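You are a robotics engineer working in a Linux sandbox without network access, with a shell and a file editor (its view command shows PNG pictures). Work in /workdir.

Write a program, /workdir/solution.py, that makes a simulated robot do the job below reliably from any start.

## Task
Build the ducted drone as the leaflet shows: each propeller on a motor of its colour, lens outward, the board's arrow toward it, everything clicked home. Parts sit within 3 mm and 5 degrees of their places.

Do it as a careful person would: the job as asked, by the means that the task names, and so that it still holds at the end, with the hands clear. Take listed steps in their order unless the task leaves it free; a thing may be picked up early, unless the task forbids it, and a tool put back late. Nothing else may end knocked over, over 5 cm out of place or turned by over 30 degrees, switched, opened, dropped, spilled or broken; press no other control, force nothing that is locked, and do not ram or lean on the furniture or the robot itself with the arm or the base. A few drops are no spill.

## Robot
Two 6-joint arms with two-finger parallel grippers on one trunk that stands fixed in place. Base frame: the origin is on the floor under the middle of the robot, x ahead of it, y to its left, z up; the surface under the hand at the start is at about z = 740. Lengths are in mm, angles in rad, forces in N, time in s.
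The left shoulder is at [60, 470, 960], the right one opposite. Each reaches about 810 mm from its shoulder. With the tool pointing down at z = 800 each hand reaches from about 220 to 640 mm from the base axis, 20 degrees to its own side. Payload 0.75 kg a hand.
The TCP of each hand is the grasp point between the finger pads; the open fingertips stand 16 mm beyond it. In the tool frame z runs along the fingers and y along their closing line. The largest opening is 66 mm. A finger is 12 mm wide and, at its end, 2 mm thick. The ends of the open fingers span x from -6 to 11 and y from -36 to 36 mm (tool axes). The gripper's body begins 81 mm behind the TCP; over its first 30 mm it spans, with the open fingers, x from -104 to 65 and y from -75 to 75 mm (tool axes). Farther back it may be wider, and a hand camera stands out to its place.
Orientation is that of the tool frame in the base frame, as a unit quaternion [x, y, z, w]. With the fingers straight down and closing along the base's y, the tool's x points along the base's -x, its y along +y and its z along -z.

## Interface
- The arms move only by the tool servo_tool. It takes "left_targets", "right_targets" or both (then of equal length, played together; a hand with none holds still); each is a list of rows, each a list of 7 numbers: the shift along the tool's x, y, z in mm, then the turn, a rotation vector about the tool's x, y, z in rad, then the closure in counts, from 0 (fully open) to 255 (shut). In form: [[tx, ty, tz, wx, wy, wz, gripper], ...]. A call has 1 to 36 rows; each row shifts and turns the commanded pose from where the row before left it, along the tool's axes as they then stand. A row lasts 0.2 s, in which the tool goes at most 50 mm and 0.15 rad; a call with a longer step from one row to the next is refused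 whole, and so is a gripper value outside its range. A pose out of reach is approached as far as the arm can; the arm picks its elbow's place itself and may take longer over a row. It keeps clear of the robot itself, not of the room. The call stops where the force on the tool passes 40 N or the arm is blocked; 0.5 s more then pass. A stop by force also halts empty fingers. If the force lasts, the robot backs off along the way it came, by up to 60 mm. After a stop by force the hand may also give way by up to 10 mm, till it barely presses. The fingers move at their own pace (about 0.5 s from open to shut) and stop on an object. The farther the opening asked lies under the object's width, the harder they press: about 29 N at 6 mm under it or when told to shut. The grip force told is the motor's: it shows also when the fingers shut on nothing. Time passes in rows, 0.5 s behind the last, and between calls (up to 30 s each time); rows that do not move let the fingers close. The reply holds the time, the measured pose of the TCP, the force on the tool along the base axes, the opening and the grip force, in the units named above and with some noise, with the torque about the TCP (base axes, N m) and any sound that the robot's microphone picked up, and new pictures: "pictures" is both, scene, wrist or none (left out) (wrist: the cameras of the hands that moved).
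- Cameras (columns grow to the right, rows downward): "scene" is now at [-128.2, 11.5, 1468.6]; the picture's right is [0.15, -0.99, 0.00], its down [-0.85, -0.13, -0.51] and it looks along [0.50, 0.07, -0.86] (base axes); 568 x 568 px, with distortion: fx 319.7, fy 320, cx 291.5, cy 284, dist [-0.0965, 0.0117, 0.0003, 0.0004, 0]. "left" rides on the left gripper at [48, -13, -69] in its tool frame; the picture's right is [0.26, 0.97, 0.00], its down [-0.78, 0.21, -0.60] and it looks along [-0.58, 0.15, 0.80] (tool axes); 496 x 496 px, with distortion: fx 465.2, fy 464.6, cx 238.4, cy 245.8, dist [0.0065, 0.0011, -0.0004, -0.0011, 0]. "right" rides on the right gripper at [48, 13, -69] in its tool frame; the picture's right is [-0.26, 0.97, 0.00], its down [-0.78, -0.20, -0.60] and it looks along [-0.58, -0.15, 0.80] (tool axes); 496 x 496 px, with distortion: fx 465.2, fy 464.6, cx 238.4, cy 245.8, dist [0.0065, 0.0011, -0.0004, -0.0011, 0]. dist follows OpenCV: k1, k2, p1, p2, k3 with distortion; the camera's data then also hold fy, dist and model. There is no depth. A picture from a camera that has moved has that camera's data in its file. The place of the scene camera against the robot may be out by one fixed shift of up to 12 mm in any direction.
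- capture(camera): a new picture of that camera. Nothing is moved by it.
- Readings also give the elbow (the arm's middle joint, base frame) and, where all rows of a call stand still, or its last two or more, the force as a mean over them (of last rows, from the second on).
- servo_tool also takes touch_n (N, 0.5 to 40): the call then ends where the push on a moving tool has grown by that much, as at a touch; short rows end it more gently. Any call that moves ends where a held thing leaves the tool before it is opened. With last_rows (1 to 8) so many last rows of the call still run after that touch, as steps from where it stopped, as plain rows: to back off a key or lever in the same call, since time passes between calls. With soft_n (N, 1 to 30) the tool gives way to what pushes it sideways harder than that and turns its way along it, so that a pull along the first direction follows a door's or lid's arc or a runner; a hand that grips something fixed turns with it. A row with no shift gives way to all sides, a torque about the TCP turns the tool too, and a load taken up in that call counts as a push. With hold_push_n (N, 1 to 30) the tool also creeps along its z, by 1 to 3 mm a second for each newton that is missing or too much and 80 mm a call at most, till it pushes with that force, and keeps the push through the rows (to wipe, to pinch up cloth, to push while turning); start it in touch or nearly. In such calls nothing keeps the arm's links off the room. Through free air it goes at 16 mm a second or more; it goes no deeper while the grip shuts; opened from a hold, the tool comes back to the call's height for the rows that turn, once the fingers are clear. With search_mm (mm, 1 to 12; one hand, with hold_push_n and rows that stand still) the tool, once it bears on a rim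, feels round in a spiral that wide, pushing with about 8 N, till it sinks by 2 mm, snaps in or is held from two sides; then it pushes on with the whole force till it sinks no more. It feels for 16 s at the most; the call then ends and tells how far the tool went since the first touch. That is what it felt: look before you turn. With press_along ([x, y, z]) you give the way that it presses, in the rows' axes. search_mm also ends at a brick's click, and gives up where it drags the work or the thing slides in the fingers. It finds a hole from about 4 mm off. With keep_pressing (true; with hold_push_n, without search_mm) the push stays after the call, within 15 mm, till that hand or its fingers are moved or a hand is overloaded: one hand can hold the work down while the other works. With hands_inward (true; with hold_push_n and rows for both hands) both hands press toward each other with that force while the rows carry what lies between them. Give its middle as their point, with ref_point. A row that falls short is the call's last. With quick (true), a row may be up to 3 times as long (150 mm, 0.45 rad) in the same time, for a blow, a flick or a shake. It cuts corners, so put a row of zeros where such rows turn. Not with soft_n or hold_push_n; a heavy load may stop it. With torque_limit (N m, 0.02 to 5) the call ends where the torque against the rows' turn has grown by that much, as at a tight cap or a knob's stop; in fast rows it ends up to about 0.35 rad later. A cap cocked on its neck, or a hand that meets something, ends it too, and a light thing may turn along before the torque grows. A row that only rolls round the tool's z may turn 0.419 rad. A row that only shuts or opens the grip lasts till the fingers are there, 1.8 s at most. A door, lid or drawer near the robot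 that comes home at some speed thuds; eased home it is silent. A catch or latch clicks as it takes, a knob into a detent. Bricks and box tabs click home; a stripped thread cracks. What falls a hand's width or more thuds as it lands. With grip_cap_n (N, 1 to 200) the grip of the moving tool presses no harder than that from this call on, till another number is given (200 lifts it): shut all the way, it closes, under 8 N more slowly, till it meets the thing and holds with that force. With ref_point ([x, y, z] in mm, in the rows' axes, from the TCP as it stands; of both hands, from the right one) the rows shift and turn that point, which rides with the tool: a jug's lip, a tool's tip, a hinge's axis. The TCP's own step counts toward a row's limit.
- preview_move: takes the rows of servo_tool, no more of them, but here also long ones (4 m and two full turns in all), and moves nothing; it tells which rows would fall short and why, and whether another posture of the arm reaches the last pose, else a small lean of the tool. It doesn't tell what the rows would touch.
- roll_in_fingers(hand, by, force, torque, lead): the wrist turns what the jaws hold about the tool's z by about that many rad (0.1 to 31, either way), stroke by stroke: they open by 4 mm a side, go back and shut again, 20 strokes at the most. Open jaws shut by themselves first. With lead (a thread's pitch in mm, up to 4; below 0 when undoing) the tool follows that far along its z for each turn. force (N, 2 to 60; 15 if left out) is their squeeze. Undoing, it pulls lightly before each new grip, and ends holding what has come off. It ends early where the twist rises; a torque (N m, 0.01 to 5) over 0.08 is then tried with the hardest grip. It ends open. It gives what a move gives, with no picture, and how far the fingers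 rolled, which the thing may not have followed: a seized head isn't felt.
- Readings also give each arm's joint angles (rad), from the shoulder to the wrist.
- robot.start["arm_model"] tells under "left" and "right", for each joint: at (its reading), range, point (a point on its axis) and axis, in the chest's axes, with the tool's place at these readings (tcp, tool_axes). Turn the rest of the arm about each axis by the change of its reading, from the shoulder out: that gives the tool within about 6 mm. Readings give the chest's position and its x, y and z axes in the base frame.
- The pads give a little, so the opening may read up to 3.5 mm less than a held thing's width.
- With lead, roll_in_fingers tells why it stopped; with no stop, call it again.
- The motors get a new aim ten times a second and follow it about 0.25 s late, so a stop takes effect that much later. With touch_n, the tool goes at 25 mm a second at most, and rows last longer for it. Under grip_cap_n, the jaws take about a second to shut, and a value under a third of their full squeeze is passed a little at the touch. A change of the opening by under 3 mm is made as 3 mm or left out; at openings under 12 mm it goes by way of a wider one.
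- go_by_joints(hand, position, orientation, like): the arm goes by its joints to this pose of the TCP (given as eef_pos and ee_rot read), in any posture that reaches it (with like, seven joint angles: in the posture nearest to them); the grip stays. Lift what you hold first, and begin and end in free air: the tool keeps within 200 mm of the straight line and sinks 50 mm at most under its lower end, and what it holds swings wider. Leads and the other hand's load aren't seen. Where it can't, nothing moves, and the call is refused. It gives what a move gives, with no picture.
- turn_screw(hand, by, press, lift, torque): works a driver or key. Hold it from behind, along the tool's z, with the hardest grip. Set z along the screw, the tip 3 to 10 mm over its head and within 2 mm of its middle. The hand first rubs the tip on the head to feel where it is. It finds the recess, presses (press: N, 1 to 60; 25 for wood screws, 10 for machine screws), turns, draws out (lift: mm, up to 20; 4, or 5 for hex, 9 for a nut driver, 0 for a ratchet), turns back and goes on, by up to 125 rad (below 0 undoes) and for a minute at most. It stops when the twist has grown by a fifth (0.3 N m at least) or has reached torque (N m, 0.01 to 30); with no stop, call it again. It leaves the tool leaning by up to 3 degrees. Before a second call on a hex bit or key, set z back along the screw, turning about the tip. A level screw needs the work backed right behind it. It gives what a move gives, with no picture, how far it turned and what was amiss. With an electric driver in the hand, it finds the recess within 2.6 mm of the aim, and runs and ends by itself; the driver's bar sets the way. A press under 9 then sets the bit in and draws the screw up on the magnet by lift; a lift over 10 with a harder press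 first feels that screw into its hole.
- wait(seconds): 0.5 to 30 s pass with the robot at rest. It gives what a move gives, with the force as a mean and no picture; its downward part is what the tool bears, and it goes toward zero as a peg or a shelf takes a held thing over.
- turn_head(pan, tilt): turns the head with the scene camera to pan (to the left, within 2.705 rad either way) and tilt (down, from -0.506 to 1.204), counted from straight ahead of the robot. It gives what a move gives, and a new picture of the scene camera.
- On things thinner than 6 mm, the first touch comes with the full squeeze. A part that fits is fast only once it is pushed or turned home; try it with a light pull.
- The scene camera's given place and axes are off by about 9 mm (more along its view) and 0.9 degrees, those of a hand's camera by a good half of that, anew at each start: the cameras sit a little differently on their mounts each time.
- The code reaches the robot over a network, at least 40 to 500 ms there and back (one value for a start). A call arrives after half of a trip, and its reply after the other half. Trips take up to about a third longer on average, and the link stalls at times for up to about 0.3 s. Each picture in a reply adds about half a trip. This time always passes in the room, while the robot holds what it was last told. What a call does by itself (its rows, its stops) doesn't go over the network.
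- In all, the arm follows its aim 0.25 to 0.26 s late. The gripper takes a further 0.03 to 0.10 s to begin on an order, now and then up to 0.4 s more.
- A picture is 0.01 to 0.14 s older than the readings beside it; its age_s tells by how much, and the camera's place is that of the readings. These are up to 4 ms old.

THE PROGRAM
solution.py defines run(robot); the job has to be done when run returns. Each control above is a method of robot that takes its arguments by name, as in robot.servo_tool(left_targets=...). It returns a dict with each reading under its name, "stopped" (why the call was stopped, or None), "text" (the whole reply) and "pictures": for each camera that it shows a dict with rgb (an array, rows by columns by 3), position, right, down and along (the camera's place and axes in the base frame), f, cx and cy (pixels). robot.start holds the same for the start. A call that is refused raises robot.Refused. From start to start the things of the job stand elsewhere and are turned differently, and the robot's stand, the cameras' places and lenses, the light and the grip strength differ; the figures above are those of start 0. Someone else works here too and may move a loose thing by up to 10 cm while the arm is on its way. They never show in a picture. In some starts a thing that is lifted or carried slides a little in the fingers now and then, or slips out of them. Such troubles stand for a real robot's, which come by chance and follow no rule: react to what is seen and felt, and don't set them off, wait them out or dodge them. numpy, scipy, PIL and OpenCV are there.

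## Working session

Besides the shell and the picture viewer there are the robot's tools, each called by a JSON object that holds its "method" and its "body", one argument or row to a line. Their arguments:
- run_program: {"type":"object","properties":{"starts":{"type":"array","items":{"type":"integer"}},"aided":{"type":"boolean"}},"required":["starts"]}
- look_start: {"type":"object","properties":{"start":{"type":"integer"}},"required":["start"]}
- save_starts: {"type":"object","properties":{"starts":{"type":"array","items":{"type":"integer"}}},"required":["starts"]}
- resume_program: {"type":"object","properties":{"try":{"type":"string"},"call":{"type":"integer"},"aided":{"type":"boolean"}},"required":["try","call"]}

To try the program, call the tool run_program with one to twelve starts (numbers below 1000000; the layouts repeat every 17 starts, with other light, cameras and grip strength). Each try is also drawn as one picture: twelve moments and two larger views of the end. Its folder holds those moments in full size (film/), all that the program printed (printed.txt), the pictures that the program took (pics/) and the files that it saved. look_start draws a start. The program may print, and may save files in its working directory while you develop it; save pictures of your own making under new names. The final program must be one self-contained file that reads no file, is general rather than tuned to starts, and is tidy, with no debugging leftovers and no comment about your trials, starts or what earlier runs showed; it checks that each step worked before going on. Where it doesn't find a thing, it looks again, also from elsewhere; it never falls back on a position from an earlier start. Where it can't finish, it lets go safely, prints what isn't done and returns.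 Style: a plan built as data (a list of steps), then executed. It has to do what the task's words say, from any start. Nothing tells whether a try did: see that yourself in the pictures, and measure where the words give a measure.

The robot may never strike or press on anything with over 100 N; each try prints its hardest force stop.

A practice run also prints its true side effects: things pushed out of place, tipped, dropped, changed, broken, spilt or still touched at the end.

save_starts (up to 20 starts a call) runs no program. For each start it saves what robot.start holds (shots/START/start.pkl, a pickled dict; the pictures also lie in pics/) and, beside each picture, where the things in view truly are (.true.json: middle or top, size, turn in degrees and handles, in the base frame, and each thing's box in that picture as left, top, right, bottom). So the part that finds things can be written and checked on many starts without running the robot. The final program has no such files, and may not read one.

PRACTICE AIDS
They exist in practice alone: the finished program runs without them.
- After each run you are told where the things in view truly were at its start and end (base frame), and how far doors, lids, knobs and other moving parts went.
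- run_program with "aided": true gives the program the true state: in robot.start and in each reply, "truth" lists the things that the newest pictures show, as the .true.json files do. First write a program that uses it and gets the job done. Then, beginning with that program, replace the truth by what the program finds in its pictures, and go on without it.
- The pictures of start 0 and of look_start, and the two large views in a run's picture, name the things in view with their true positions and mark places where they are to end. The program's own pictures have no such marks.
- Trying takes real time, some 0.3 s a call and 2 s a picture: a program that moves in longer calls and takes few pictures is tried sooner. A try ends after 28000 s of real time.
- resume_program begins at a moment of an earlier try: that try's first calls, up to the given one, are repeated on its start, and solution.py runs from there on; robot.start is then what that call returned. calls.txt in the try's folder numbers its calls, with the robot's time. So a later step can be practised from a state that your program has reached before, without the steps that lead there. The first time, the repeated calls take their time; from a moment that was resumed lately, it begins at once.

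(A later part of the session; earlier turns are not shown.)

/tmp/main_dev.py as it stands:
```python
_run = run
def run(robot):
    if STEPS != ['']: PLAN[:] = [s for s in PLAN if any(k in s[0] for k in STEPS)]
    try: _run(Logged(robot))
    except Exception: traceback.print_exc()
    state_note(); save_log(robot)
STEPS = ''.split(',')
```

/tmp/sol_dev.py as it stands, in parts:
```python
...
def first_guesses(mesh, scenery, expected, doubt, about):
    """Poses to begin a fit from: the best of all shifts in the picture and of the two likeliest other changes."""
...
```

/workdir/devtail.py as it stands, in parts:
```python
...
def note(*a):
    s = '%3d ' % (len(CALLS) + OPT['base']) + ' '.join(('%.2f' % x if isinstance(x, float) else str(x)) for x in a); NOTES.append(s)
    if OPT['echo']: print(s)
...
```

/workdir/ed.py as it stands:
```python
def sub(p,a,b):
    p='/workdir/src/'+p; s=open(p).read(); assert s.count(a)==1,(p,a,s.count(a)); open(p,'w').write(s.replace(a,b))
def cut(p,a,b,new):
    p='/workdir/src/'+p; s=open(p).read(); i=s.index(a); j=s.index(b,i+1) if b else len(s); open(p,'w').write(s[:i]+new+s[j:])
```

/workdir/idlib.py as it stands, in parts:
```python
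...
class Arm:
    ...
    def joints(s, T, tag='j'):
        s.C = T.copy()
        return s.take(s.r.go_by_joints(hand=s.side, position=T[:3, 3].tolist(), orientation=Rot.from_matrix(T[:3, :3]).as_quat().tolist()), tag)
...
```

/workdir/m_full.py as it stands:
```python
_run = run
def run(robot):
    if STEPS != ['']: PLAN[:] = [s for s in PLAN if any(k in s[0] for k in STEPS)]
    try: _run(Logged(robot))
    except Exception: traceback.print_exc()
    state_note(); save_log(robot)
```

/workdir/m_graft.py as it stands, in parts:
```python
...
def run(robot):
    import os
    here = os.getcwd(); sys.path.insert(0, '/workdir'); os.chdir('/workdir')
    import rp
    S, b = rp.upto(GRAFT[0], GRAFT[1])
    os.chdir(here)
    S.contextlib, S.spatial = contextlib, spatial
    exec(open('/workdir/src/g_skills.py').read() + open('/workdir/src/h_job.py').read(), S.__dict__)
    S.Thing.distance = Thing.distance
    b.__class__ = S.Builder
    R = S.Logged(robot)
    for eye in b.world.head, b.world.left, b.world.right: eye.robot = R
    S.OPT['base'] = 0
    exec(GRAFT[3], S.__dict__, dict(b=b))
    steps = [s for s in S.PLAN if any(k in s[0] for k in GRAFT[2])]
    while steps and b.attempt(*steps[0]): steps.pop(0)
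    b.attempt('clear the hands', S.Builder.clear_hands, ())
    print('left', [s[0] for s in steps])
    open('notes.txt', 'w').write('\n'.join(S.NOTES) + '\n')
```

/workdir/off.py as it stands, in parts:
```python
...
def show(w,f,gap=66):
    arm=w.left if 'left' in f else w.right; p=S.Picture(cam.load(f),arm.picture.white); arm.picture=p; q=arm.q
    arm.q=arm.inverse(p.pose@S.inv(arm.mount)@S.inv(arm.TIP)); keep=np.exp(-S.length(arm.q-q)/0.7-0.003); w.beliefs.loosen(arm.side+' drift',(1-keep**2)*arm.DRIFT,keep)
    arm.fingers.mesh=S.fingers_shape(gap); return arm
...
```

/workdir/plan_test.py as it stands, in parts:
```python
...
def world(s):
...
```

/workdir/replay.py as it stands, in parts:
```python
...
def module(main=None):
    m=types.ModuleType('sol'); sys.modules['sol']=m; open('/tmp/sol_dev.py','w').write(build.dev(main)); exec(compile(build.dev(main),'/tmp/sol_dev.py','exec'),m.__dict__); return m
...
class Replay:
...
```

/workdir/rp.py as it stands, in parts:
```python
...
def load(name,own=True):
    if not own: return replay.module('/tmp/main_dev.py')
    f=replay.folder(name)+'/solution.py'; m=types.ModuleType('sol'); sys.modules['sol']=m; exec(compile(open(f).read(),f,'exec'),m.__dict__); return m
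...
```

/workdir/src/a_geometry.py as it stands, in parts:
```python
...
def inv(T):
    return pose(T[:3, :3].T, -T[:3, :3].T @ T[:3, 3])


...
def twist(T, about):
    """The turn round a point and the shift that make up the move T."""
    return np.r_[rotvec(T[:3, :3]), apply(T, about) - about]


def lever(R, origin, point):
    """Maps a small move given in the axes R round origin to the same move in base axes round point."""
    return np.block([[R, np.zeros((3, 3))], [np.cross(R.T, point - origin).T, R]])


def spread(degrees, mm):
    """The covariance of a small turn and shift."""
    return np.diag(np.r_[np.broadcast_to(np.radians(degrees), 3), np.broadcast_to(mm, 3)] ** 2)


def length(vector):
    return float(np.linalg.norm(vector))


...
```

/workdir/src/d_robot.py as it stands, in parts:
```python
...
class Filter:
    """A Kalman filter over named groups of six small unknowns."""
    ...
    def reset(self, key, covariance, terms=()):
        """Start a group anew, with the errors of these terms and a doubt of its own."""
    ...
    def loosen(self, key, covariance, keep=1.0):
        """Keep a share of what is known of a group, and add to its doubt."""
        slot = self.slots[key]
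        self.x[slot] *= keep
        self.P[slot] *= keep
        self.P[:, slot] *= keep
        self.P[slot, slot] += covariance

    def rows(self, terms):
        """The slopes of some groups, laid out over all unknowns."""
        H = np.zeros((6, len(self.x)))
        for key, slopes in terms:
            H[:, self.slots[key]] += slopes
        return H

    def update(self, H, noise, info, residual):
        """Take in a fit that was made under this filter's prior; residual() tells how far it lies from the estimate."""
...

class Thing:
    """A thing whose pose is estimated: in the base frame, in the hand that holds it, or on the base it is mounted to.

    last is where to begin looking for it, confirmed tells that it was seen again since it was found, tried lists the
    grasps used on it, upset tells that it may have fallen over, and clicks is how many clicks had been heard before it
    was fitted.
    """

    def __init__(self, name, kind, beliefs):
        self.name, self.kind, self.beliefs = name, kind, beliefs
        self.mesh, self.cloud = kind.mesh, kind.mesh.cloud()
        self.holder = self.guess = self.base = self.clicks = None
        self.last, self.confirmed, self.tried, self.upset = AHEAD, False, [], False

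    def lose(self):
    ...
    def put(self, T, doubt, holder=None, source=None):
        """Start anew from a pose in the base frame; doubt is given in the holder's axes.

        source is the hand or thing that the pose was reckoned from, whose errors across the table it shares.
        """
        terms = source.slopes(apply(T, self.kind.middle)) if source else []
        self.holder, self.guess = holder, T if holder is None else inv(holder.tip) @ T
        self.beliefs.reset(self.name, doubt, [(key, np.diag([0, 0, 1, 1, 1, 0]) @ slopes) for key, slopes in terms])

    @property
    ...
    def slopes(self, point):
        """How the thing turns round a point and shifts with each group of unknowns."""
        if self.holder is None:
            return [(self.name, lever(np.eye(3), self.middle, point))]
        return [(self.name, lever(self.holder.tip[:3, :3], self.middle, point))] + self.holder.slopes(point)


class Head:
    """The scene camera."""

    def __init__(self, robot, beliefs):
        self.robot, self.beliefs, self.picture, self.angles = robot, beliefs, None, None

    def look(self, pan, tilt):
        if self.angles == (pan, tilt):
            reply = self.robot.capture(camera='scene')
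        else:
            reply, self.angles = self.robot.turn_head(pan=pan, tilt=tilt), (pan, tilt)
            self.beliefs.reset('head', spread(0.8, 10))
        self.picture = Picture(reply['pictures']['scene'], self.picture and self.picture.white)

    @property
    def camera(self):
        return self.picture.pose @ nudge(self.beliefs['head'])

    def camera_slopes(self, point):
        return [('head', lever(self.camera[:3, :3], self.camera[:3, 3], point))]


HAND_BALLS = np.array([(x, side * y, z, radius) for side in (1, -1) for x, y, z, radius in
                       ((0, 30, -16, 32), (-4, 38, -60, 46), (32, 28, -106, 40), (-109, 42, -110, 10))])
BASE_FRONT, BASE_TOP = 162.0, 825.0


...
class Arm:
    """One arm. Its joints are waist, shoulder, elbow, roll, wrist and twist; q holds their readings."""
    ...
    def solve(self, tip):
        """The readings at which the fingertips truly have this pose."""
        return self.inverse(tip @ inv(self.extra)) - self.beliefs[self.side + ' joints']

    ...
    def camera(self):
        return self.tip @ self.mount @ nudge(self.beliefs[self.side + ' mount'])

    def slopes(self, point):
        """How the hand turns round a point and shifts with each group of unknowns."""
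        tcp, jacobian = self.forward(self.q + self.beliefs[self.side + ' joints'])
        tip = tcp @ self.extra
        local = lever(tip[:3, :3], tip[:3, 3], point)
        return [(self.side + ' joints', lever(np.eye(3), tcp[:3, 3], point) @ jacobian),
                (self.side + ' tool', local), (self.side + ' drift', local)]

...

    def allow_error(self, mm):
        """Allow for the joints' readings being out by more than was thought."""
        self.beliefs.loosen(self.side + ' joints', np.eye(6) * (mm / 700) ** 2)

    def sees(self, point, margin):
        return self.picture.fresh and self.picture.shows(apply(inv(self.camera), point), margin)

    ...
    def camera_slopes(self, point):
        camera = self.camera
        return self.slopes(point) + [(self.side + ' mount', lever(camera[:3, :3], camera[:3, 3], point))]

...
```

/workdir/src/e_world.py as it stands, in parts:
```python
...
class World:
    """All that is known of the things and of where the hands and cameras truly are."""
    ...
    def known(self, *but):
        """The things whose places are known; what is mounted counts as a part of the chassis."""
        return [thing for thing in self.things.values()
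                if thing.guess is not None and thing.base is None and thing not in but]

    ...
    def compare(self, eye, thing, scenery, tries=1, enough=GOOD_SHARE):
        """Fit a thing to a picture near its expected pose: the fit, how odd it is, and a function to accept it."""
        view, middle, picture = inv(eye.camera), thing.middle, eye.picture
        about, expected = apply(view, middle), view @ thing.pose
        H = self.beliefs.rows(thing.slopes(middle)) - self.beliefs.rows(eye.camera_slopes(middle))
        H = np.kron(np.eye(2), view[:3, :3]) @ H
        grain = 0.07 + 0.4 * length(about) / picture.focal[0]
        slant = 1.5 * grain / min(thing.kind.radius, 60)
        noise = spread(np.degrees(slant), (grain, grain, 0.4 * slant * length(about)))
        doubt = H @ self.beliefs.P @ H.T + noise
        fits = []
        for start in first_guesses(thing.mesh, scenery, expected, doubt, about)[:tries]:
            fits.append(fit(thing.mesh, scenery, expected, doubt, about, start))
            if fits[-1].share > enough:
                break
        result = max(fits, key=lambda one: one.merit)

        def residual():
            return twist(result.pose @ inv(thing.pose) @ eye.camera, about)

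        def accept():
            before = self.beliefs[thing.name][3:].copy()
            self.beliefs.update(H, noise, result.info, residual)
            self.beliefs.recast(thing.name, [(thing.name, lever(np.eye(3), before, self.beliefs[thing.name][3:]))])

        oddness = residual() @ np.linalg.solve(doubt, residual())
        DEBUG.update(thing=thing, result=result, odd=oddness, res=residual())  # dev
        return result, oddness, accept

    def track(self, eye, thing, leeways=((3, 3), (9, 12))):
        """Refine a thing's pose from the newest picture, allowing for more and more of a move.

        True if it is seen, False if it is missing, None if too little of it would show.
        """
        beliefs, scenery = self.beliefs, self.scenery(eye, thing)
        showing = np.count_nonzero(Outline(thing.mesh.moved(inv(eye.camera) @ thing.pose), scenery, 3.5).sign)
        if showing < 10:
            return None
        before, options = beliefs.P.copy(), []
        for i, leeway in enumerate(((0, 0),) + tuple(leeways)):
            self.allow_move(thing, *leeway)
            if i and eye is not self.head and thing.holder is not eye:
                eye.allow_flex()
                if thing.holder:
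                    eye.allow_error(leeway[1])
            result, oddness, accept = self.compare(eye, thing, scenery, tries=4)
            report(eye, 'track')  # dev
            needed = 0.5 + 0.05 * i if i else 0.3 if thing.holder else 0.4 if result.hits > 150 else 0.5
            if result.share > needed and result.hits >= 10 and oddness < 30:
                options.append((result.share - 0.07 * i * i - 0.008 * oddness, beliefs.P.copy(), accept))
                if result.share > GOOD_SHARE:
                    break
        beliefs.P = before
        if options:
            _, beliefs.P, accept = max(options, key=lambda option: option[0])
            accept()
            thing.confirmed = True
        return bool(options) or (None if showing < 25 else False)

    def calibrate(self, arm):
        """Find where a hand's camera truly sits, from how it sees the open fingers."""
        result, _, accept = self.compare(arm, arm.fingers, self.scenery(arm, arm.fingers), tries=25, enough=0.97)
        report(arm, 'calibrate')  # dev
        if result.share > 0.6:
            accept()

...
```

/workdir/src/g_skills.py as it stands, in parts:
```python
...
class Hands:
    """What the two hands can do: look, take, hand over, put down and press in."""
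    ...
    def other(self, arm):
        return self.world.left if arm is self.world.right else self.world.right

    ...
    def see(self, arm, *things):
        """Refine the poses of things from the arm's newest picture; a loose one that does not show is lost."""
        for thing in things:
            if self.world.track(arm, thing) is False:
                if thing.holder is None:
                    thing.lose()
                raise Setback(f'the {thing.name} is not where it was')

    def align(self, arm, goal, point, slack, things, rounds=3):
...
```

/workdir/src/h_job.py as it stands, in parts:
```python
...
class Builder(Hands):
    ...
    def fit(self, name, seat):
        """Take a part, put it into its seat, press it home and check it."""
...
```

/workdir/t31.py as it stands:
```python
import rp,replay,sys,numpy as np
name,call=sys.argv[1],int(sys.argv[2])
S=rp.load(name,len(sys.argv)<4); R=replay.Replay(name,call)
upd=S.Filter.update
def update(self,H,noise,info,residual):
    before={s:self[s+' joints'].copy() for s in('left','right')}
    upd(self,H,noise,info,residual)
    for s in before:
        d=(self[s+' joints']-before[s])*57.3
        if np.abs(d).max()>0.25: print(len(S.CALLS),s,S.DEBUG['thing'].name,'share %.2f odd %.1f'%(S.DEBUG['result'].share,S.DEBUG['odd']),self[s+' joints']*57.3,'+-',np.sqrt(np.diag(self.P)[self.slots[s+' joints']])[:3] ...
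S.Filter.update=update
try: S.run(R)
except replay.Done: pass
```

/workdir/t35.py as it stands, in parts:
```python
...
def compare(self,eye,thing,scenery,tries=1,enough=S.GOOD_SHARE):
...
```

View /workdir/v/m.png

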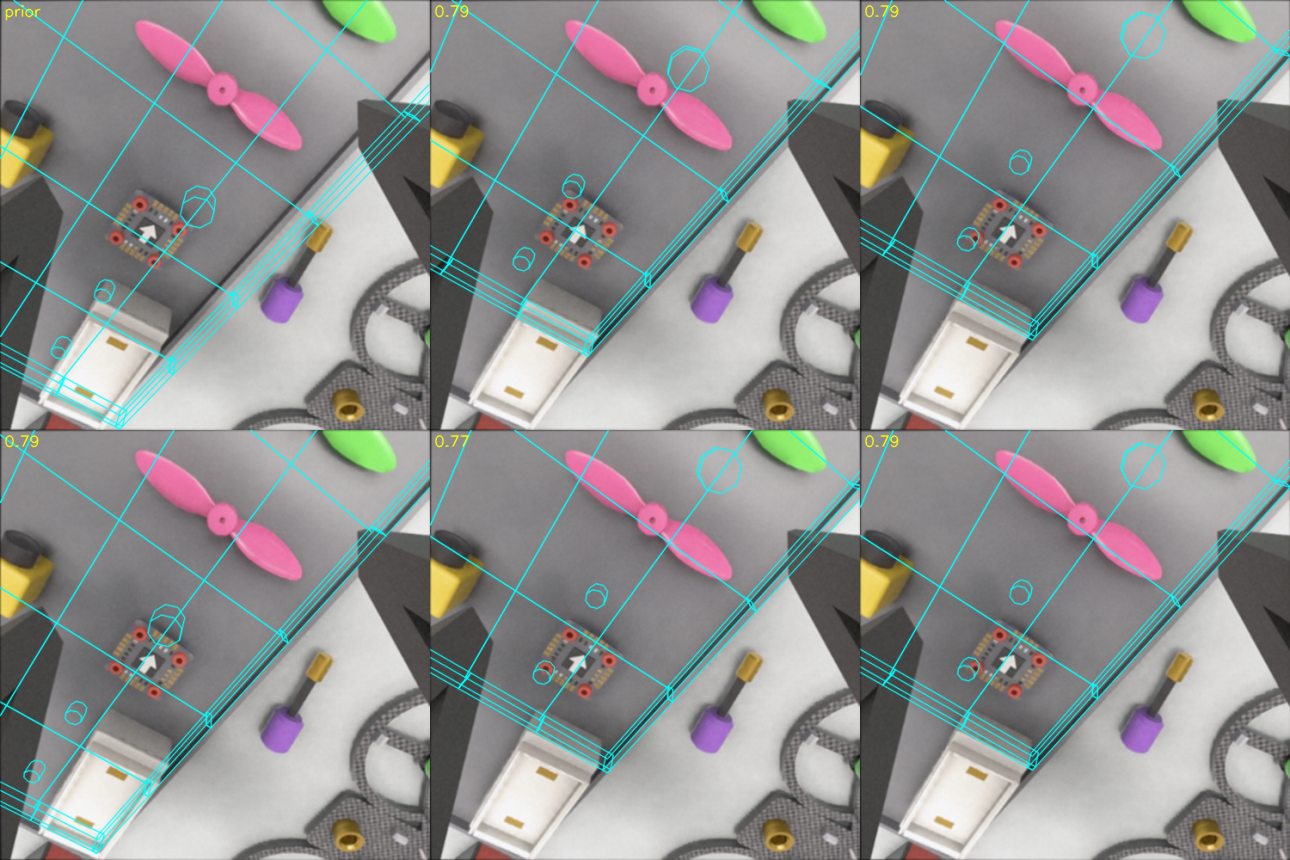

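```bash
cd /workdir; R=031_start122; python t31.py $R 130 2>&1 | head -40;  awk '$1>=10 && $1<=125' runs/$R/notes.txt | grep "chassis\|SETBACK\|STEP\|taking\|grip\|meeting" | grep -v "option\|trim" | cut -c1-170; grep STATE runs/*_start105/notes.txt runs/$R/notes.txt
```

```text
4 right parts tray share 0.90 odd 1.7 [ 0.37 -0.49 -0.36 -1.22 -0.47  0.4 ] +- [0.85 0.51 0.86]
4 right battery share 0.90 odd 9.9 [ 0.27 -0.21 -0.25 -0.57 -1.4  -0.23] +- [0.85 0.5  0.86]
5 right parts tray share 0.95 odd 2.6 [ 0.31 -0.15 -0.45 -0.49 -1.63  0.28] +- [0.85 0.49 0.84]
5 right battery share 1.00 odd 7.5 [ 0.27 -0.2  -0.27 -0.65 -1.71  0.99] +- [0.85 0.49 0.83]
6 right parts tray share 0.81 odd 5.1 [-0.05 -0.02 -0.61 -0.65 -2.06 -1.72] +- [0.83 0.47 0.81]
6 right chassis share 0.93 odd 12.0 [-0.48  0.08 -0.57 -1.09 -2.11 -1.77] +- [0.74 0.47 0.8 ]
7 right parts tray share 0.92 odd 1.4 [-0.47 -0.04 -0.19 -1.16 -2.62 -1.64] +- [0.74 0.44 0.75]
8 right parts tray share 0.87 odd 10.0 [-0.11  0.41 -0.83 -1.25 -2.67 -0.55] +- [0.72 0.34 0.56]
8 right flight board share 0.98 odd 21.7 [-0.03  0.29 -0.65 -1.36 -2.41 -0.83] +- [0.72 0.34 0.55]
11 left chassis share 0.88 odd 1.7 [-1.12  0.03  0.07  0.15  0.17  0.48] +- [0.43 0.48 0.86]
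29 right chassis share 0.95 odd 8.3 [-0.27  0.5  -0.98 -1.59 -2.03 -0.8 ] +- [0.36 0.3  0.5 ]
70 Setback on the way to fit the nose camera: the chassis is not where it was
77 left chassis share 0.90 odd 25.9 [-1.23  0.14 -0.1   0.17  0.49  0.31] +- [0.35 0.41 0.72]
88 Setback on the way to fit the nose camera: the chassis is not where it was
95 left chassis share 0.86 odd 22.6 [-1.14  0.25 -0.3   0.12  0.56  0.31] +- [0.33 0.39 0.68]
106 Setback on the way to fit the nose camera: the chassis is not where it was
127 right chassis share 0.87 odd 14.7 [ 0.43  0.49 -0.94 -1.51 -1.74 -0.38] +- [0.26 0.24 0.43]
 11    track left chassis share 0.88 hits 671 odd 1.7 blur 55/63 [-0.11  0.52 -1.43 12.37  5.32  3.65] (579.9 56.5 740.9) yaw -68.1 tilt 0.6
 12    track left chassis share 0.04 hits 38 odd 4.2 blur 3/1 [-0.06  0.51 -0.73  0.13 -0.72 -0.14] (570.4 47.5 739.8) yaw -68.8 tilt 0.1
 12    track left chassis share 0.16 hits 126 odd 48.5 blur 14/27 [-1.47  3.73 -3.38 15.82  8.88  1.17] (584.5 58.5 745.0) yaw -64.6 tilt 1.3
 12    track left chassis share 0.94 hits 656 odd 9.0 blur 49/121 [ 0.08 -0.37  0.23 26.35 19.52 17.91] (606.1 59.8 740.1) yaw -70.1 tilt 0.1
 14    track left chassis share 0.88 hits 514 odd 0.2 blur 6/5 [-0.01  0.05  0.    0.04  0.36  0.41] (606.1 59.3 740.1) yaw -70.1 tilt 0.0
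 15 grip chassis gap 17.30 off [ 0.15  0.03 -0.22 -0.62  0.52 -1.01]
 19    track left chassis share 0.90 hits 514 odd 0.5 blur 29/55 [-0.01 -0.31 -0.01  0.22  0.4  -0.78] (401.4 1.6 740.8) yaw -84.5 tilt 0.2
 19 STEP fit the flight board time 91
 19 taking flight board 7.04 right
 26 grip flight board gap 27.70 off [-0.3  -0.03  0.33  0.    0.69  0.83]
 29    track right chassis share 0.16 hits 49 odd 19.7 blur 15/9 [ 0.31  0.27 -0.53 -9.38 -8.16 -5.24] (408.5 -9.3 737.8) yaw -84.0 tilt 0.4
 29    track right chassis share 0.17 hits 52 odd 17.8 blur 21/35 [ -0.04  -2.76   2.7   -7.37 -11.26 -12.13] (405.5 -15.9 740.5) yaw -88.4 tilt 0.0
 29    track right chassis share 0.95 hits 275 odd 8.3 blur 61/121 [  0.16  -0.09  -0.88 -25.74   9.52   4.09] (428.0 6.9 743.4) yaw -84.0 tilt 0.7
 30    track right chassis share 0.92 hits 297 odd 1.3 blur 5/1 [ 0.11 -0.14 -0.08 -0.02  0.21 -0.86] (425.9 6.2 740.9) yaw -84.0 tilt 0.2
 32    track right chassis share 0.93 hits 308 odd 1.2 blur 0/0 [ 0.02 -0.13 -0.01 -0.27  0.01 -0.07] (426.1 5.9 740.2) yaw -84.1 tilt 0.2
 33    track right chassis share 0.86 hits 285 odd 0.2 blur 7/3 [ 0.06 -0.04 -0.04  0.01 -0.23  0.28] (425.9 5.8 739.8) yaw -84.1 tilt 0.1
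 34    track right chassis share 0.84 hits 289 odd 0.5 blur 7/3 [-0.04 -0.05 -0.1  -0.12  0.46 -0.5 ] (426.1 5.7 740.8) yaw -84.0 tilt 0.2
 38    track right chassis share 0.88 hits 370 odd 0.8 blur 3/1 [ 0.06 -0.01 -0.05 -0.52  0.1  -0.04] (426.5 5.7 740.3) yaw -84.0 tilt 0.1
 38 STEP fit the nose camera time 149
 40    track left chassis share 0.87 hits 746 odd 68.5 blur 9/5 [  0.09  -0.29   0.19 -18.5  -13.57 -10.32] (401.4 2.2 740.1) yaw -84.4 tilt 0.1
 40    track left chassis share 0.89 hits 750 odd 32.7 blur 14/21 [  0.1   -0.28   0.19 -18.51 -13.57 -10.38] (401.3 2.2 740.2) yaw -84.4 tilt 0.1
 40    track left chassis share 0.89 hits 747 odd 3.9 blur 39/77 [  0.1   -0.27   0.19 -18.5  -13.57 -10.41] (401.3 2.2 740.2) yaw -84.4 tilt 0.1
 41    track left chassis share 0.88 hits 781 odd 0.7 blur 4/1 [-0.   -0.02  0.12 -0.64 -0.09 -0.39] (401.7 2.6 740.4) yaw -84.4 tilt 0.1
 42    track left chassis share 0.82 hits 543 odd 0.1 blur 3/1 [ 0.02  0.03  0.04 -0.08 -0.09  0.05] (401.4 2.8 740.1) yaw -84.3 tilt 0.0
 44    track left chassis share 0.84 hits 541 odd 0.1 blur 0/0 [-0.02  0.02 -0.04 -0.07 -0.04 -0.08] (401.3 2.8 740.2) yaw -84.3 tilt 0.1
 45 grip chassis gap 17.30 off [-0.25 -0.45  0.42 -0.7   1.03  0.31]
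 49    track left chassis share 0.91 hits 626 odd 0.2 blur 25/55 [-0.02 -0.01 -0.08  0.52  0.07 -0.4 ] (400.9 0.8 740.4) yaw -84.0 tilt 0.1
 49 taking nose camera 391.70 right
 56 grip canopy gap 37.10 off [-0.12  0.3   0.08  1.   -0.31  1.38]
 67 grip nose camera gap 20.90 off [-0.05  0.16  0.29 -0.22 -0.12 -0.66]
 70    track right chassis share 0.18 hits 60 odd 3.0 blur 17/3 [ 0.21  0.09 -0.64  2.22 -3.09 -3.41] (402.7 4.3 740.4) yaw -83.6 tilt 0.4
 70    track right chassis share 0.20 hits 74 odd 1.7 blur 26/15 [ 0.12  0.05 -0.49  2.21 -3.58 -3.64] (402.8 4.8 740.3) yaw -83.7 tilt 0.3
 70    track right chassis share 0.40 hits 158 odd 11.1 blur 73/99 [-0.1  -0.22  2.68 29.04 -9.34 -9.63] (431.1 8.3 741.5) yaw -86.2 tilt 1.7
 70 SETBACK the chassis is not where it was 
 76    turn chassis [43. 18.]
 76    found head chassis share 1.00 hits 27 odd 0.0 blur 0/0 [ 0.18 -0.12 -0.04 -0.1  -0.13  1.17] (425.6 5.9 739.1) yaw -83.6 tilt 0.2
 77    track left chassis share 0.91 hits 842 odd 41.4 blur 12/15 [ -0.06  -0.41   0.43 -24.49  -7.56  -6.25] (399.4 -0.5 740.2) yaw -84.2 tilt 0.1
 77    track left chassis share 0.90 hits 828 odd 25.9 blur 16/27 [ -0.07  -0.4    0.44 -24.5   -7.57  -6.25] (399.3 -0.5 740.2) yaw -84.2 tilt 0.1
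 78    track left chassis share 0.89 hits 782 odd 1.4 blur 3/1 [ 0.01  0.07  0.14 -0.52 -0.56 -0.56] (401.8 2.2 740.2) yaw -83.8 tilt 0.2
 79    track left chassis share 0.88 hits 583 odd 0.6 blur 3/1 [-0.05 -0.   -0.05 -0.42  0.24 -0.03] (401.7 1.8 740.3) yaw -83.9 tilt 0.1
 81    track left chassis share 0.89 hits 582 odd 1.6 blur 0/0 [ 0.   -0.04 -0.01 -0.4  -0.15 -0.07] (401.4 1.8 740.1) yaw -83.9 tilt 0.0
 82 grip chassis gap 16.90 off [ 0.39 -0.13 -0.15 -0.01 -0.29  0.77]
 86    track left chassis share 0.90 hits 608 odd 0.1 blur 29/55 [ 0.03 -0.01  0.13  0.47  0.4  -0.05] (409.6 0.4 740.3) yaw -84.0 tilt 0.1
 88    track right chassis share 0.18 hits 64 odd 2.1 blur 16/3 [ 0.16  0.1  -0.79 -0.61 -1.88 -2.61] (409.4 3.6 740.6) yaw -83.4 tilt 0.5
 88    track right chassis share 0.18 hits 62 odd 2.1 blur 25/15 [-0.06 -0.4  -0.72 -0.35 -2.13 -3.33] (409.7 4.2 740.9) yaw -83.8 tilt 0.8
 88    track right chassis share 0.35 hits 146 odd 7.7 blur 73/99 [-0.59 -0.98  2.46 26.73 -8.77 -8.69] (438.2 8.0 741.0) yaw -86.5 tilt 1.1
 88 SETBACK the chassis is not where it was 
 94    turn chassis [43. 17.]
 94    found head chassis share 1.00 hits 30 odd 0.0 blur 0/0 [ 0.23 -0.26 -0.25  0.04 -0.27  1.87] (427.3 3.3 738.6) yaw -82.7 tilt 0.2
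 95    track left chassis share 0.86 hits 726 odd 22.6 blur 12/11 [ -0.01  -0.87   1.13 -17.73  -2.5   -2.27] (408.5 -0.1 740.2) yaw -84.1 tilt 0.0
 96    track left chassis share 0.88 hits 701 odd 0.7 blur 3/1 [-0.06  0.05  0.14 -0.52  0.3  -0.09] (411.2 1.9 740.4) yaw -83.7 tilt 0.2
 97    track left chassis share 0.90 hits 594 odd 0.3 blur 3/1 [-0.04 -0.    0.1  -0.29  0.15 -0.  ] (411.0 2.1 740.2) yaw -83.7 tilt 0.1
 99    track left chassis share 0.90 hits 548 odd 1.3 blur 0/0 [ 0.03 -0.06  0.   -0.28 -0.3  -0.02] (410.7 2.4 740.0) yaw -83.7 tilt 0.1
100 grip chassis gap 17.30 off [ 0.02 -0.34  0.03 -1.68  0.12 -0.46]
104    track left chassis share 0.92 hits 513 odd 0.3 blur 29/55 [ 0.   -0.01 -0.09  0.6  -0.16 -0.76] (409.1 -9.2 740.5) yaw -67.7 tilt 0.1
106    track right chassis share 0.17 hits 58 odd 5.7 blur 15/3 [-0.87 -0.11 -0.28  0.68  4.32  4.04] (410.5 -15.2 740.1) yaw -67.6 tilt 0.9
106    track right chassis share 0.15 hits 53 odd 0.6 blur 24/15 [ 0.03  0.75 -1.   -2.5  -0.43 -0.95] (406.5 -8.6 740.3) yaw -66.5 tilt 0.2
106    track right chassis share 0.20 hits 90 odd 26.2 blur 73/99 [ 1.6   0.14  1.94 20.42 -2.39  7.87] (430.4 -10.1 733.4) yaw -68.9 tilt 2.2
106 SETBACK the chassis is not where it was 
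112    turn chassis [44. 17.]
112    found head chassis share 1.00 hits 23 odd 0.0 blur 0/0 [ 0.25  0.07  0.1   0.1  -0.06 -0.05] (420.3 -8.5 740.1) yaw -66.2 tilt 0.3
118 taking nose camera 2.62 right
124 grip nose camera gap 20.90 off [-0.15  0.88  0.34  2.27  0.81 -0.37]
runs/028_start105/notes.txt:665 STATE left [0.72 0.15 0.02 0.26 0.6  0.56] +- [0.08 0.13 0.2  0.11 0.18 0.7 ]
runs/028_start105/notes.txt:665 STATE right [ 1.16  0.43 -0.75 -1.54 -1.89 -0.68] +- [0.09 0.16 0.24 0.13 0.19 0.71]
runs/028_start105/notes.txt:665 STATE chassis [ 362.84 -572.96  753.5 ]
runs/031_start122/notes.txt:432 STATE left [ 0.58  0.27  0.07 -0.07  0.36  1.63] +- [0.1  0.22 0.35 0.16 0.23 0.73]
runs/031_start122/notes.txt:432 STATE right [ 1.09  0.84 -1.52 -1.49 -1.62  0.09] +- [0.11 0.16 0.25 0.13 0.18 0.71]
runs/031_start122/notes.txt:432 STATE chassis [425.72   1.61 753.99]
```

```bash
cd /workdir; cat > t36.py <<'EOF'
import re,glob,sys,numpy as np,itertools
pat=re.compile(r'\s*(\d+)\s+(track|found) (\w+) (.+?) share (\S+) hits (\d+) odd (\S+) blur (\d+)/\d+ \[(.*?)\]')
for f in sorted(sum([glob.glob('runs/%s_*/notes.txt'%p) for p in sys.argv[1:]],[])):
    rows=[m.groups() for m in map(pat.match,open(f)) if m]
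    last={}
    for (c,tag,eye,thing),g in itertools.groupby(rows,key=lambda r:r[:4]):
        g=list(g); sh=[float(r[4]) for r in g]; od=[float(r[6]) for r in g]; d=[np.linalg.norm(np.array(r[8].split(),float)[3:]) for r in g]
        ok=[i for i in range(len(g)) if sh[i]>0.5+0.05*i and od[i]<30]
        k=max(ok,key=lambda i:sh[i]-0.07*i*i-0.008*od[i]) if ok else None
        if 'fingers' in thing: continue
        if tag=='track' and last.get(thing) not in(None,eye):
            if (k is None and len(g)>=3) or (k and d[k]>6) or (k==0 and od[0]>12): print(f[5:-10],c,thing,last[thing],'->',eye,'level',k,'share',sh,'odd',od,'d',np.round(d),'blur',g[0][7])
        if k is not None: last[thing]=eye
EOF
python t36.py 027 028 030 031
```

```text
027_start79 15 chassis head -> right level 2 share [0.09, 0.15, 0.95] odd [19.9, 70.6, 21.3] d [26. 33. 48.] blur 15
027_start79 109 chassis right -> left level 0 share [0.93] odd [14.2] d [5.] blur 21
027_start79 210 duct 1 head -> left level 2 share [0.1, 0.11, 0.98] odd [11.6, 14.4, 8.6] d [25. 31. 39.] blur 24
027_start79 238 duct 2 head -> left level 2 share [0.01, 0.98, 0.98] odd [0.5, 46.7, 10.9] d [ 4. 37. 37.] blur 21
027_start79 265 duct 3 head -> left level 1 share [0.99, 0.99] odd [31.4, 24.6] d [34. 35.] blur 24
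027_start79 291 duct 4 head -> left level 2 share [0.01, 0.97, 0.97] odd [2.6, 41.6, 8.0] d [ 6. 33. 33.] blur 15
027_start79 326 chassis left -> right level 0 share [0.78] odd [13.8] d [2.] blur 6
027_start91 29 chassis left -> right level 1 share [0.84, 0.84] odd [31.4, 21.2] d [8. 8.] blur 14
027_start92 13 chassis right -> left level 0 share [0.91] odd [13.4] d [22.] blur 55
027_start93 12 chassis right -> left level 0 share [0.79] odd [12.2] d [12.] blur 55
027_start98 41 chassis left -> right level None share [0.17, 0.17, 0.22] odd [36.2, 13.7, 4.2] d [14. 14. 21.] blur 12
027_start98 116 antenna right -> left level None share [0.04, 0.04, 0.75] odd [0.1, 0.1, 48.4] d [ 1.  1. 32.] blur 17
027_start98 125 antenna right -> left level None share [0.0, 0.0, 0.73] odd [0.0, 0.0, 46.1] d [ 0.  0. 31.] blur 17
027_start98 134 antenna right -> left level None share [0.0, 0.0, 0.78] odd [0.0, 0.0, 47.5] d [ 0.  0. 31.] blur 17
027_start98 155 antenna right -> left level None share [0.0, 0.0, 0.55] odd [0.0, 0.0, 44.9] d [ 0.  0. 31.] blur 16
027_start98 164 antenna right -> left level None share [0.0, 0.0, 0.0] odd [0.0, 0.0, 0.0] d [0. 0. 0.] blur 16
027_start98 173 antenna right -> left level None share [0.0, 0.0, 0.39] odd [0.0, 0.0, 47.4] d [ 0.  0. 31.] blur 16
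027_start98 196 antenna right -> left level None share [0.0, 0.0, 0.77] odd [0.0, 0.0, 46.1] d [ 0.  0. 32.] blur 16
027_start98 205 antenna right -> left level None share [0.0, 0.0, 0.72] odd [0.0, 0.0, 49.4] d [ 0.  0. 33.] blur 16
028_start105 5 chassis head -> right level 0 share [0.95] odd [18.3] d [11.] blur 14
028_start107 13 chassis head -> right level 1 share [0.92, 0.91] odd [42.5, 28.0] d [26. 26.] blur 19
028_start108 32 chassis left -> right level 0 share [0.86] odd [13.4] d [6.] blur 13
030_start111 35 chassis left -> right level 0 share [0.82] odd [15.2] d [5.] blur 13
031_start122 29 chassis left -> right level 2 share [0.16, 0.17, 0.95] odd [19.7, 17.8, 8.3] d [13. 18. 28.] blur 15
031_start122 40 chassis right -> left level 2 share [0.87, 0.89, 0.89] odd [68.5, 32.7, 3.9] d [25. 25. 25.] blur 9
031_start122 70 chassis left -> right level None share [0.18, 0.2, 0.4] odd [3.0, 1.7, 11.1] d [ 5.  6. 32.] blur 17
031_start122 77 chassis head -> left level 1 share [0.91, 0.9] odd [41.4, 25.9] d [26. 26.] blur 12
031_start122 88 chassis left -> right level None share [0.18, 0.18, 0.35] odd [2.1, 2.1, 7.7] d [ 3.  4. 29.] blur 16
031_start122 95 chassis head -> left level 0 share [0.86] odd [22.6] d [18.] blur 12
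031_start122 106 chassis left -> right level None share [0.17, 0.15, 0.2] odd [5.7, 0.6, 26.2] d [ 6.  3. 22.] blur 15
031_start122 127 chassis head -> right level 0 share [0.87] odd [14.7] d [14.] blur 20
031_start122 163 antenna right -> left level 0 share [0.98] odd [28.7] d [21.] blur 16
031_start122 174 chassis right -> left level 1 share [0.79, 0.81] odd [95.4, 27.4] d [20. 20.] blur 7
031_start122 195 chassis left -> right level 2 share [0.25, 0.41, 0.9] odd [20.5, 19.8, 2.2] d [ 8. 15. 15.] blur 9
031_start122 264 chassis right -> left level 0 share [0.76] odd [18.6] d [9.] blur 12
031_start122 299 chassis right -> left level 1 share [0.22, 0.76] odd [11.7, 6.0] d [6. 9.] blur 7
031_start122 320 chassis left -> right level 0 share [0.81] odd [17.1] d [8.] blur 7
031_start122 339 chassis right -> left level 0 share [0.82] odd [14.6] d [6.] blur 7
031_start125 32 chassis left -> right level 0 share [0.88] odd [15.6] d [7.] blur 14
031_start126 6 parts tray head -> right level 0 share [0.79] odd [15.9] d [62.] blur 49
031_start126 15 chassis head -> left level 0 share [0.93] odd [23.8] d [59.] blur 57
031_start126 34 chassis left -> right level None share [0.08, 0.09, 0.15] odd [9.7, 15.3, 62.2] d [ 8. 21. 42.] blur 23
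031_start126 41 chassis head -> right level None share [0.08, 0.09, 0.15] odd [8.4, 4.9, 44.6] d [10. 10. 37.] blur 20
031_start126 137 antenna right -> left level None share [0.0, 0.0, 0.0] odd [0.0, 0.0, 0.0] d [0. 0. 0.] blur 22
031_start126 146 antenna right -> left level None share [0.0, 0.0, 0.0] odd [0.0, 0.0, 0.0] d [0. 0. 0.] blur 22
031_start126 155 antenna right -> left level None share [0.0, 0.0, 0.0] odd [0.0, 0.0, 0.0] d [0. 0. 0.] blur 22
031_start126 178 antenna right -> left level None share [0.0, 0.0, 0.0] odd [0.0, 0.0, 0.0] d [0. 0. 0.] blur 24
031_start126 187 antenna right -> left level None share [0.0, 0.0, 0.0] odd [0.0, 0.0, 0.0] d [0. 0. 0.] blur 23
031_start126 196 antenna right -> left level None share [0.0, 0.0, 0.0] odd [0.0, 0.0, 1.8] d [ 1.  1. 18.] blur 23
031_start126 217 antenna right -> left level None share [0.0, 0.0, 0.0] odd [0.0, 1.3, 0.0] d [0. 7. 1.] blur 22
031_start126 226 antenna right -> left level None share [0.0, 0.0, 0.0] odd [0.0, 1.0, 0.1] d [0. 6. 3.] blur 22
031_start127 13 chassis right -> left level 0 share [0.89] odd [13.5] d [16.] blur 56
031_start131 87 chassis right -> left level 0 share [0.92] odd [14.0] d [9.] blur 17
```

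```bash
cd /workdir; mkdir -p old/src_ctx11; cp src/*.py old/src_ctx11/; cat > e1.py <<'EOF'
from ed import *
sub('d_robot.py','''    def rows(self, terms):
        """The slopes of some groups''','''    def renew(self, key, covariance, terms):
        """Forget what was learned of those unknowns of a group that this doubt covers; other groups go along."""
        along = self.rows([(key, np.eye(6))] + [(name, slopes.T) for name, slopes in terms]).T
        self.x -= along @ (self[key] * np.sign(np.diag(covariance)))
        self.P += along @ covariance @ along.T

    def rows(self, terms):
        """The slopes of some groups''')
sub('d_robot.py','''    last is where to begin looking for it, confirmed tells that it was seen again since it was found, tried lists the
    grasps used on it, upset tells that it may have fallen over, and clicks is how many clicks had been heard before it
    was fitted.
''','''    eye is the head or arm that saw it last, last is where to begin looking for it, confirmed tells that it was seen
    again since it was found, tried lists the grasps used on it, upset tells that it may have fallen over, and clicks is
    how many clicks had been heard before it was fitted.
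''')
sub('d_robot.py','self.holder = self.guess = self.base = self.clicks = None','self.holder = self.guess = self.base = self.eye = self.clicks = None')
sub('d_robot.py','''        self.beliefs.reset(self.name, doubt, [(key, np.diag([0, 0, 1, 1, 1, 0]) @ slopes) for key, slopes in terms])
''','''        self.beliefs.reset(self.name, doubt, [(key, ACROSS @ slopes) for key, slopes in terms])
''')
sub('d_robot.py','''class Thing:
''','''ACROSS = np.diag([0, 0, 1, 1, 1, 0])


class Thing:
''')
sub('d_robot.py','''    """The scene camera."""

''','''    """The scene camera."""

    DOUBT = spread(0.8, 10)

''')
sub('d_robot.py',"self.beliefs.reset('head', spread(0.8, 10))","self.beliefs.reset('head', self.DOUBT)")
sub('d_robot.py','''        return [('head', lever(self.camera[:3, :3], self.camera[:3, 3], point))]
''','''        return [('head', lever(self.camera[:3, :3], self.camera[:3, 3], point))]

    def mistrust(self, seen):
        """Forget where the camera was found to be; the things that it has seen go along."""
        self.beliefs.renew('head', self.DOUBT,
                           [(thing.name, ACROSS @ self.camera_slopes(thing.middle)[0][1]) for thing in seen])
''')
cut('d_robot.py','    def allow_error(self, mm):','    def sees(self','''    def mistrust(self, seen):
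        """Forget the waist's error, with which the things seen go along, and be less sure of the other joints."""
        self.beliefs.renew(self.side + ' joints', np.diag(np.radians([1, 0, 0, 0, 0, 0]) ** 2),
                           [(thing.name, self.slopes(thing.middle)[0][1]) for thing in seen])
        self.beliefs.loosen(self.side + ' joints', np.diag(np.radians([0] + [0.25] * 5) ** 2))

''')
cut('e_world.py','        fits = []\n        for start in first_guesses','        def residual():','''
        def oddness(one):
            off = twist(one.pose @ inv(expected), about)
            return off @ np.linalg.solve(doubt, off)

        fits = []
        for start in first_guesses(thing.mesh, scenery, expected, doubt, about)[:tries]:
            fits.append(fit(thing.mesh, scenery, expected, doubt, about, start))
            if fits[-1].share > enough and oddness(fits[-1]) < 9:
                break
        result = max(fits, key=lambda one: one.merit - 0.3 * oddness(one))

''')
sub('e_world.py','''self.beliefs[thing.name][3:]))])

        oddness = residual() @ np.linalg.solve(doubt, residual())
        DEBUG.update(thing=thing, result=result, odd=oddness, res=residual())  # dev
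        return result, oddness, accept
''','''self.beliefs[thing.name][3:]))])
            thing.eye = eye

        DEBUG.update(thing=thing, result=result, odd=oddness(result), res=residual())  # dev
        return result, oddness(result), accept
''')
sub('e_world.py','''        True if it is seen, False if it is missing, None if too little of it would show.
''','''        True if it is seen, False if it is missing, None if too little of it would show. Less is allowed for where
        another eye saw it last, since a move would then be taken for an error of one eye against the other.
''')
sub('e_world.py','''        before, options = beliefs.P.copy(), []
        for i, leeway in enumerate(((0, 0),) + tuple(leeways)):
''','''        before, options, again = beliefs.P.copy(), [], eye in (thing.eye, thing.holder)
        for i, leeway in enumerate([(0, 0), *leeways][:3 if again else 2]):
''')
sub('e_world.py','''                if thing.holder:
                    eye.allow_error(leeway[1])
''','')
sub('e_world.py',"result.hits >= 10 and oddness < 30:","result.hits >= 10 and oddness < (30 if again else 20):")
sub('e_world.py','''    def calibrate(self, arm):
''','''    def mistrust(self, eye):
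        """An arm has missed a thing where this other eye saw it: forget how the eyes were found to agree."""
        note('MISTRUST', getattr(eye, 'side', 'head'))  # dev
        for one in (self.head,) + self.arms * (eye in self.arms):
            one.mistrust([thing for thing in self.known() if thing.eye is one and thing.holder is None])

    def calibrate(self, arm):
''')
sub('g_skills.py','''            if self.world.track(arm, thing) is False:
                if thing.holder is None:
''','''            if self.world.track(arm, thing) is False:
                if arm not in (thing.eye, thing.holder):
                    self.world.mistrust(thing.eye)
                if thing.holder is None:
''')
EOF
python e1.py; awk 'length>120 && !/# dev$/ {print FILENAME": "FNR}' src/*.py; cat mk.sh; cat build.py; ls /tmp/main_dev.py; cat ed.py
```

```text
#!/bin/bash
# mk.sh "step words,comma separated"
(cat m_full.py; echo "STEPS = '$1'.split(',')") > /tmp/main_dev.py && python build.py /tmp/main_dev.py
"""build.py [dev main file]: joins src/*.py into solution.py; with no argument it is the final form."""
import glob,sys,re
def source(): return ''.join(open(f).read() for f in sorted(glob.glob('/workdir/src/*.py')))
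def final(): return ''.join(l for l in source().splitlines(True) if not l.rstrip().endswith('# dev')).rstrip('\n')+'\n'
def dev(main=None): return source()+'\n'+open('/workdir/devtail.py').read()+(open(main).read() if main else '')
if __name__=='__main__':
    a=sys.argv[1:]
    open('/workdir/solution.py','w').write(final() if not a else dev(None if a[0]=='dev' else a[0]))
    compile(open('/workdir/solution.py').read(),'solution.py','exec')
/tmp/main_dev.py
def sub(p,a,b):
    p='/workdir/src/'+p; s=open(p).read(); assert s.count(a)==1,(p,a,s.count(a)); open(p,'w').write(s.replace(a,b))
def cut(p,a,b,new):
    p='/workdir/src/'+p; s=open(p).read(); i=s.index(a); j=s.index(b,i+1) if b else len(s); open(p,'w').write(s[:i]+new+s[j:])
```

```bash
cd /workdir; ./mk.sh ""; cat > t37.py <<'EOF'
"""After a mistrust, is the chassis (or a part handed over) found again from the picture at the approach?"""
import rp,replay,sys,numpy as np,inspect,time
name=sys.argv[1]
N=replay.module('/tmp/main_dev.py'); S=rp.load(name); R=replay.Replay(name)
S.Filter.renew=N.Filter.renew; S.Arm.mistrust=N.Arm.mistrust; S.Head.mistrust=N.Head.mistrust; S.Head.DOUBT=N.Head.DOUBT; S.Thing.eye=None
see=S.Hands.see
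def test(self,arm,thing):
    w=self.world; B=w.beliefs; x,P=B.x.copy(),B.P.copy(); eyes={t:t.eye for t in w.things.values()}
    thing.eye=self.other(arm); N.World.mistrust(w,thing.eye)
    before=S.inv(arm.camera)@thing.pose
    w.compare=lambda *a,**k: N.World.compare(w,*a,**k)
    n=len(N.NOTES); t=time.process_time(); ok=N.World.track(w,arm,thing); t=time.process_time()-t; rel=S.inv(arm.camera)@thing.pose
    del w.compare; B.x,B.P=x,P
    return ok,rel,before,[l.split('share')[1][:36] for l in N.NOTES[n:]],t
def spy(self,arm,*things):
    fr=inspect.stack()[1]; thing=None
    if fr.function=='insert': thing=things[1]
    if fr.function=='check' and things[0].holder and things[0].holder is not arm and spy.last!=things[0].name: thing=things[0]; spy.last=thing.name
    if thing is not None:
        if thing is not things[0]: see(self,arm,things[0])
        ok,rel,before,notes,t=test(self,arm,thing)
        see(self,arm,thing); true=S.inv(arm.camera)@thing.pose
        print(name,len(S.CALLS),things[0].name,arm.side,ok,'prior off %.0f'%S.length((before-true)[:3,3]),'err %.1f'%S.length((rel-true)[:3,3]),notes,'%.1fs'%t,flush=True)
    else: see(self,arm,*things)
spy.last=None
S.Hands.see=spy
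try: S.run(R)
except replay.Done: pass
EOF
(time python t37.py 031_start124) > /tmp/o1.txt 2>&1 & (python t37.py 031_start135 > /tmp/o2.txt 2>&1); wait; cat /tmp/o1.txt /tmp/o2.txt
```

```text
031_start124 30 flight board right True prior off 5 err 0.1 [' 0.91 hits 475 odd 2.3 blur 43/27 [ '] 3.8s
031_start124 58 nose camera right True prior off 6 err 0.1 [' 0.73 hits 426 odd 1.7 blur 40/35 [ '] 4.3s
031_start124 76 canopy right True prior off 7 err 0.1 [' 0.88 hits 204 odd 1.3 blur 43/21 [-'] 3.2s
031_start124 94 antenna left True prior off 16 err 0.2 [' 0.88 hits 68 odd 3.3 blur 72/9 [ -2'] 0.1s
031_start124 106 antenna left True prior off 14 err 0.2 [' 0.88 hits 195 odd 4.6 blur 40/15 [ '] 0.6s
031_start124 129 pink propeller 1 right True prior off 15 err 0.1 [' 0.76 hits 353 odd 3.5 blur 42/15 [ '] 2.2s
031_start124 147 green propeller 1 right True prior off 15 err 0.0 [' 0.93 hits 234 odd 3.2 blur 48/27 [ '] 1.8s
031_start124 165 green propeller 2 right True prior off 13 err 0.1 [' 0.86 hits 369 odd 2.9 blur 35/23 [ '] 5.2s
031_start124 181 pink propeller 2 right True prior off 14 err 0.1 [' 0.85 hits 296 odd 3.1 blur 48/27 [ '] 2.5s
031_start124 204 duct 1 left True prior off 13 err 0.0 [' 0.79 hits 318 odd 3.3 blur 41/21 [-'] 4.8s
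031_start124 237 duct 2 left True prior off 13 err 0.1 [' 0.84 hits 201 odd 2.3 blur 47/15 [ '] 4.6s
031_start124 264 duct 3 left True prior off 14 err 0.2 [' 0.77 hits 227 odd 3.1 blur 46/15 [ '] 1.1s
031_start124 298 duct 4 left True prior off 14 err 0.0 [' 0.75 hits 298 odd 2.5 blur 40/35 [ '] 3.7s
031_start124 343 battery right True prior off 12 err 0.1 [' 0.80 hits 436 odd 2.4 blur 42/21 [ '] 5.2s
The drone is built.

real	3m17.892s
user	3m15.645s
sys	0m3.068s
031_start135 29 flight board right True prior off 15 err 0.1 [' 0.89 hits 338 odd 2.6 blur 43/15 [-'] 1.9s
031_start135 60 nose camera right True prior off 14 err 0.1 [' 0.90 hits 528 odd 2.5 blur 34/27 [ '] 3.4s
031_start135 74 canopy right True prior off 13 err 0.1 [' 0.96 hits 215 odd 1.9 blur 35/45 [ '] 3.0s
031_start135 94 antenna left True prior off 8 err 0.6 [' 0.84 hits 45 odd 1.6 blur 39/3 [-0.'] 0.1s
031_start135 104 antenna left True prior off 13 err 0.0 [' 0.84 hits 331 odd 1.9 blur 41/15 [ '] 0.6s
031_start135 126 pink propeller 1 right True prior off 14 err 0.1 [' 0.96 hits 298 odd 2.1 blur 37/17 [-'] 3.6s
031_start135 145 green propeller 1 right True prior off 14 err 0.0 [' 0.98 hits 209 odd 2.0 blur 47/15 [ '] 0.8s
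031_start135 165 green propeller 2 right True prior off 13 err 0.0 [' 0.96 hits 371 odd 2.1 blur 44/21 [ '] 2.9s
031_start135 191 pink propeller 2 right True prior off 12 err 0.0 [' 0.97 hits 183 odd 1.8 blur 44/15 [ '] 1.0s
031_start135 219 duct 1 left True prior off 14 err 0.2 [' 0.83 hits 314 odd 2.5 blur 40/5 [ -'] 0.9s
031_start135 248 duct 2 left True prior off 11 err 0.1 [' 0.89 hits 440 odd 1.7 blur 44/15 [ '] 2.1s
031_start135 279 duct 3 left True prior off 13 err 0.1 [' 0.80 hits 163 odd 1.7 blur 43/21 [ '] 1.2s
031_start135 316 duct 4 left True prior off 12 err 0.0 [' 0.91 hits 287 odd 1.7 blur 48/35 [ '] 2.4s
031_start135 349 battery right True prior off 13 err 0.0 [' 0.72 hits 277 odd 1.6 blur 41/25 [ '] 2.7s
The drone is built.
```

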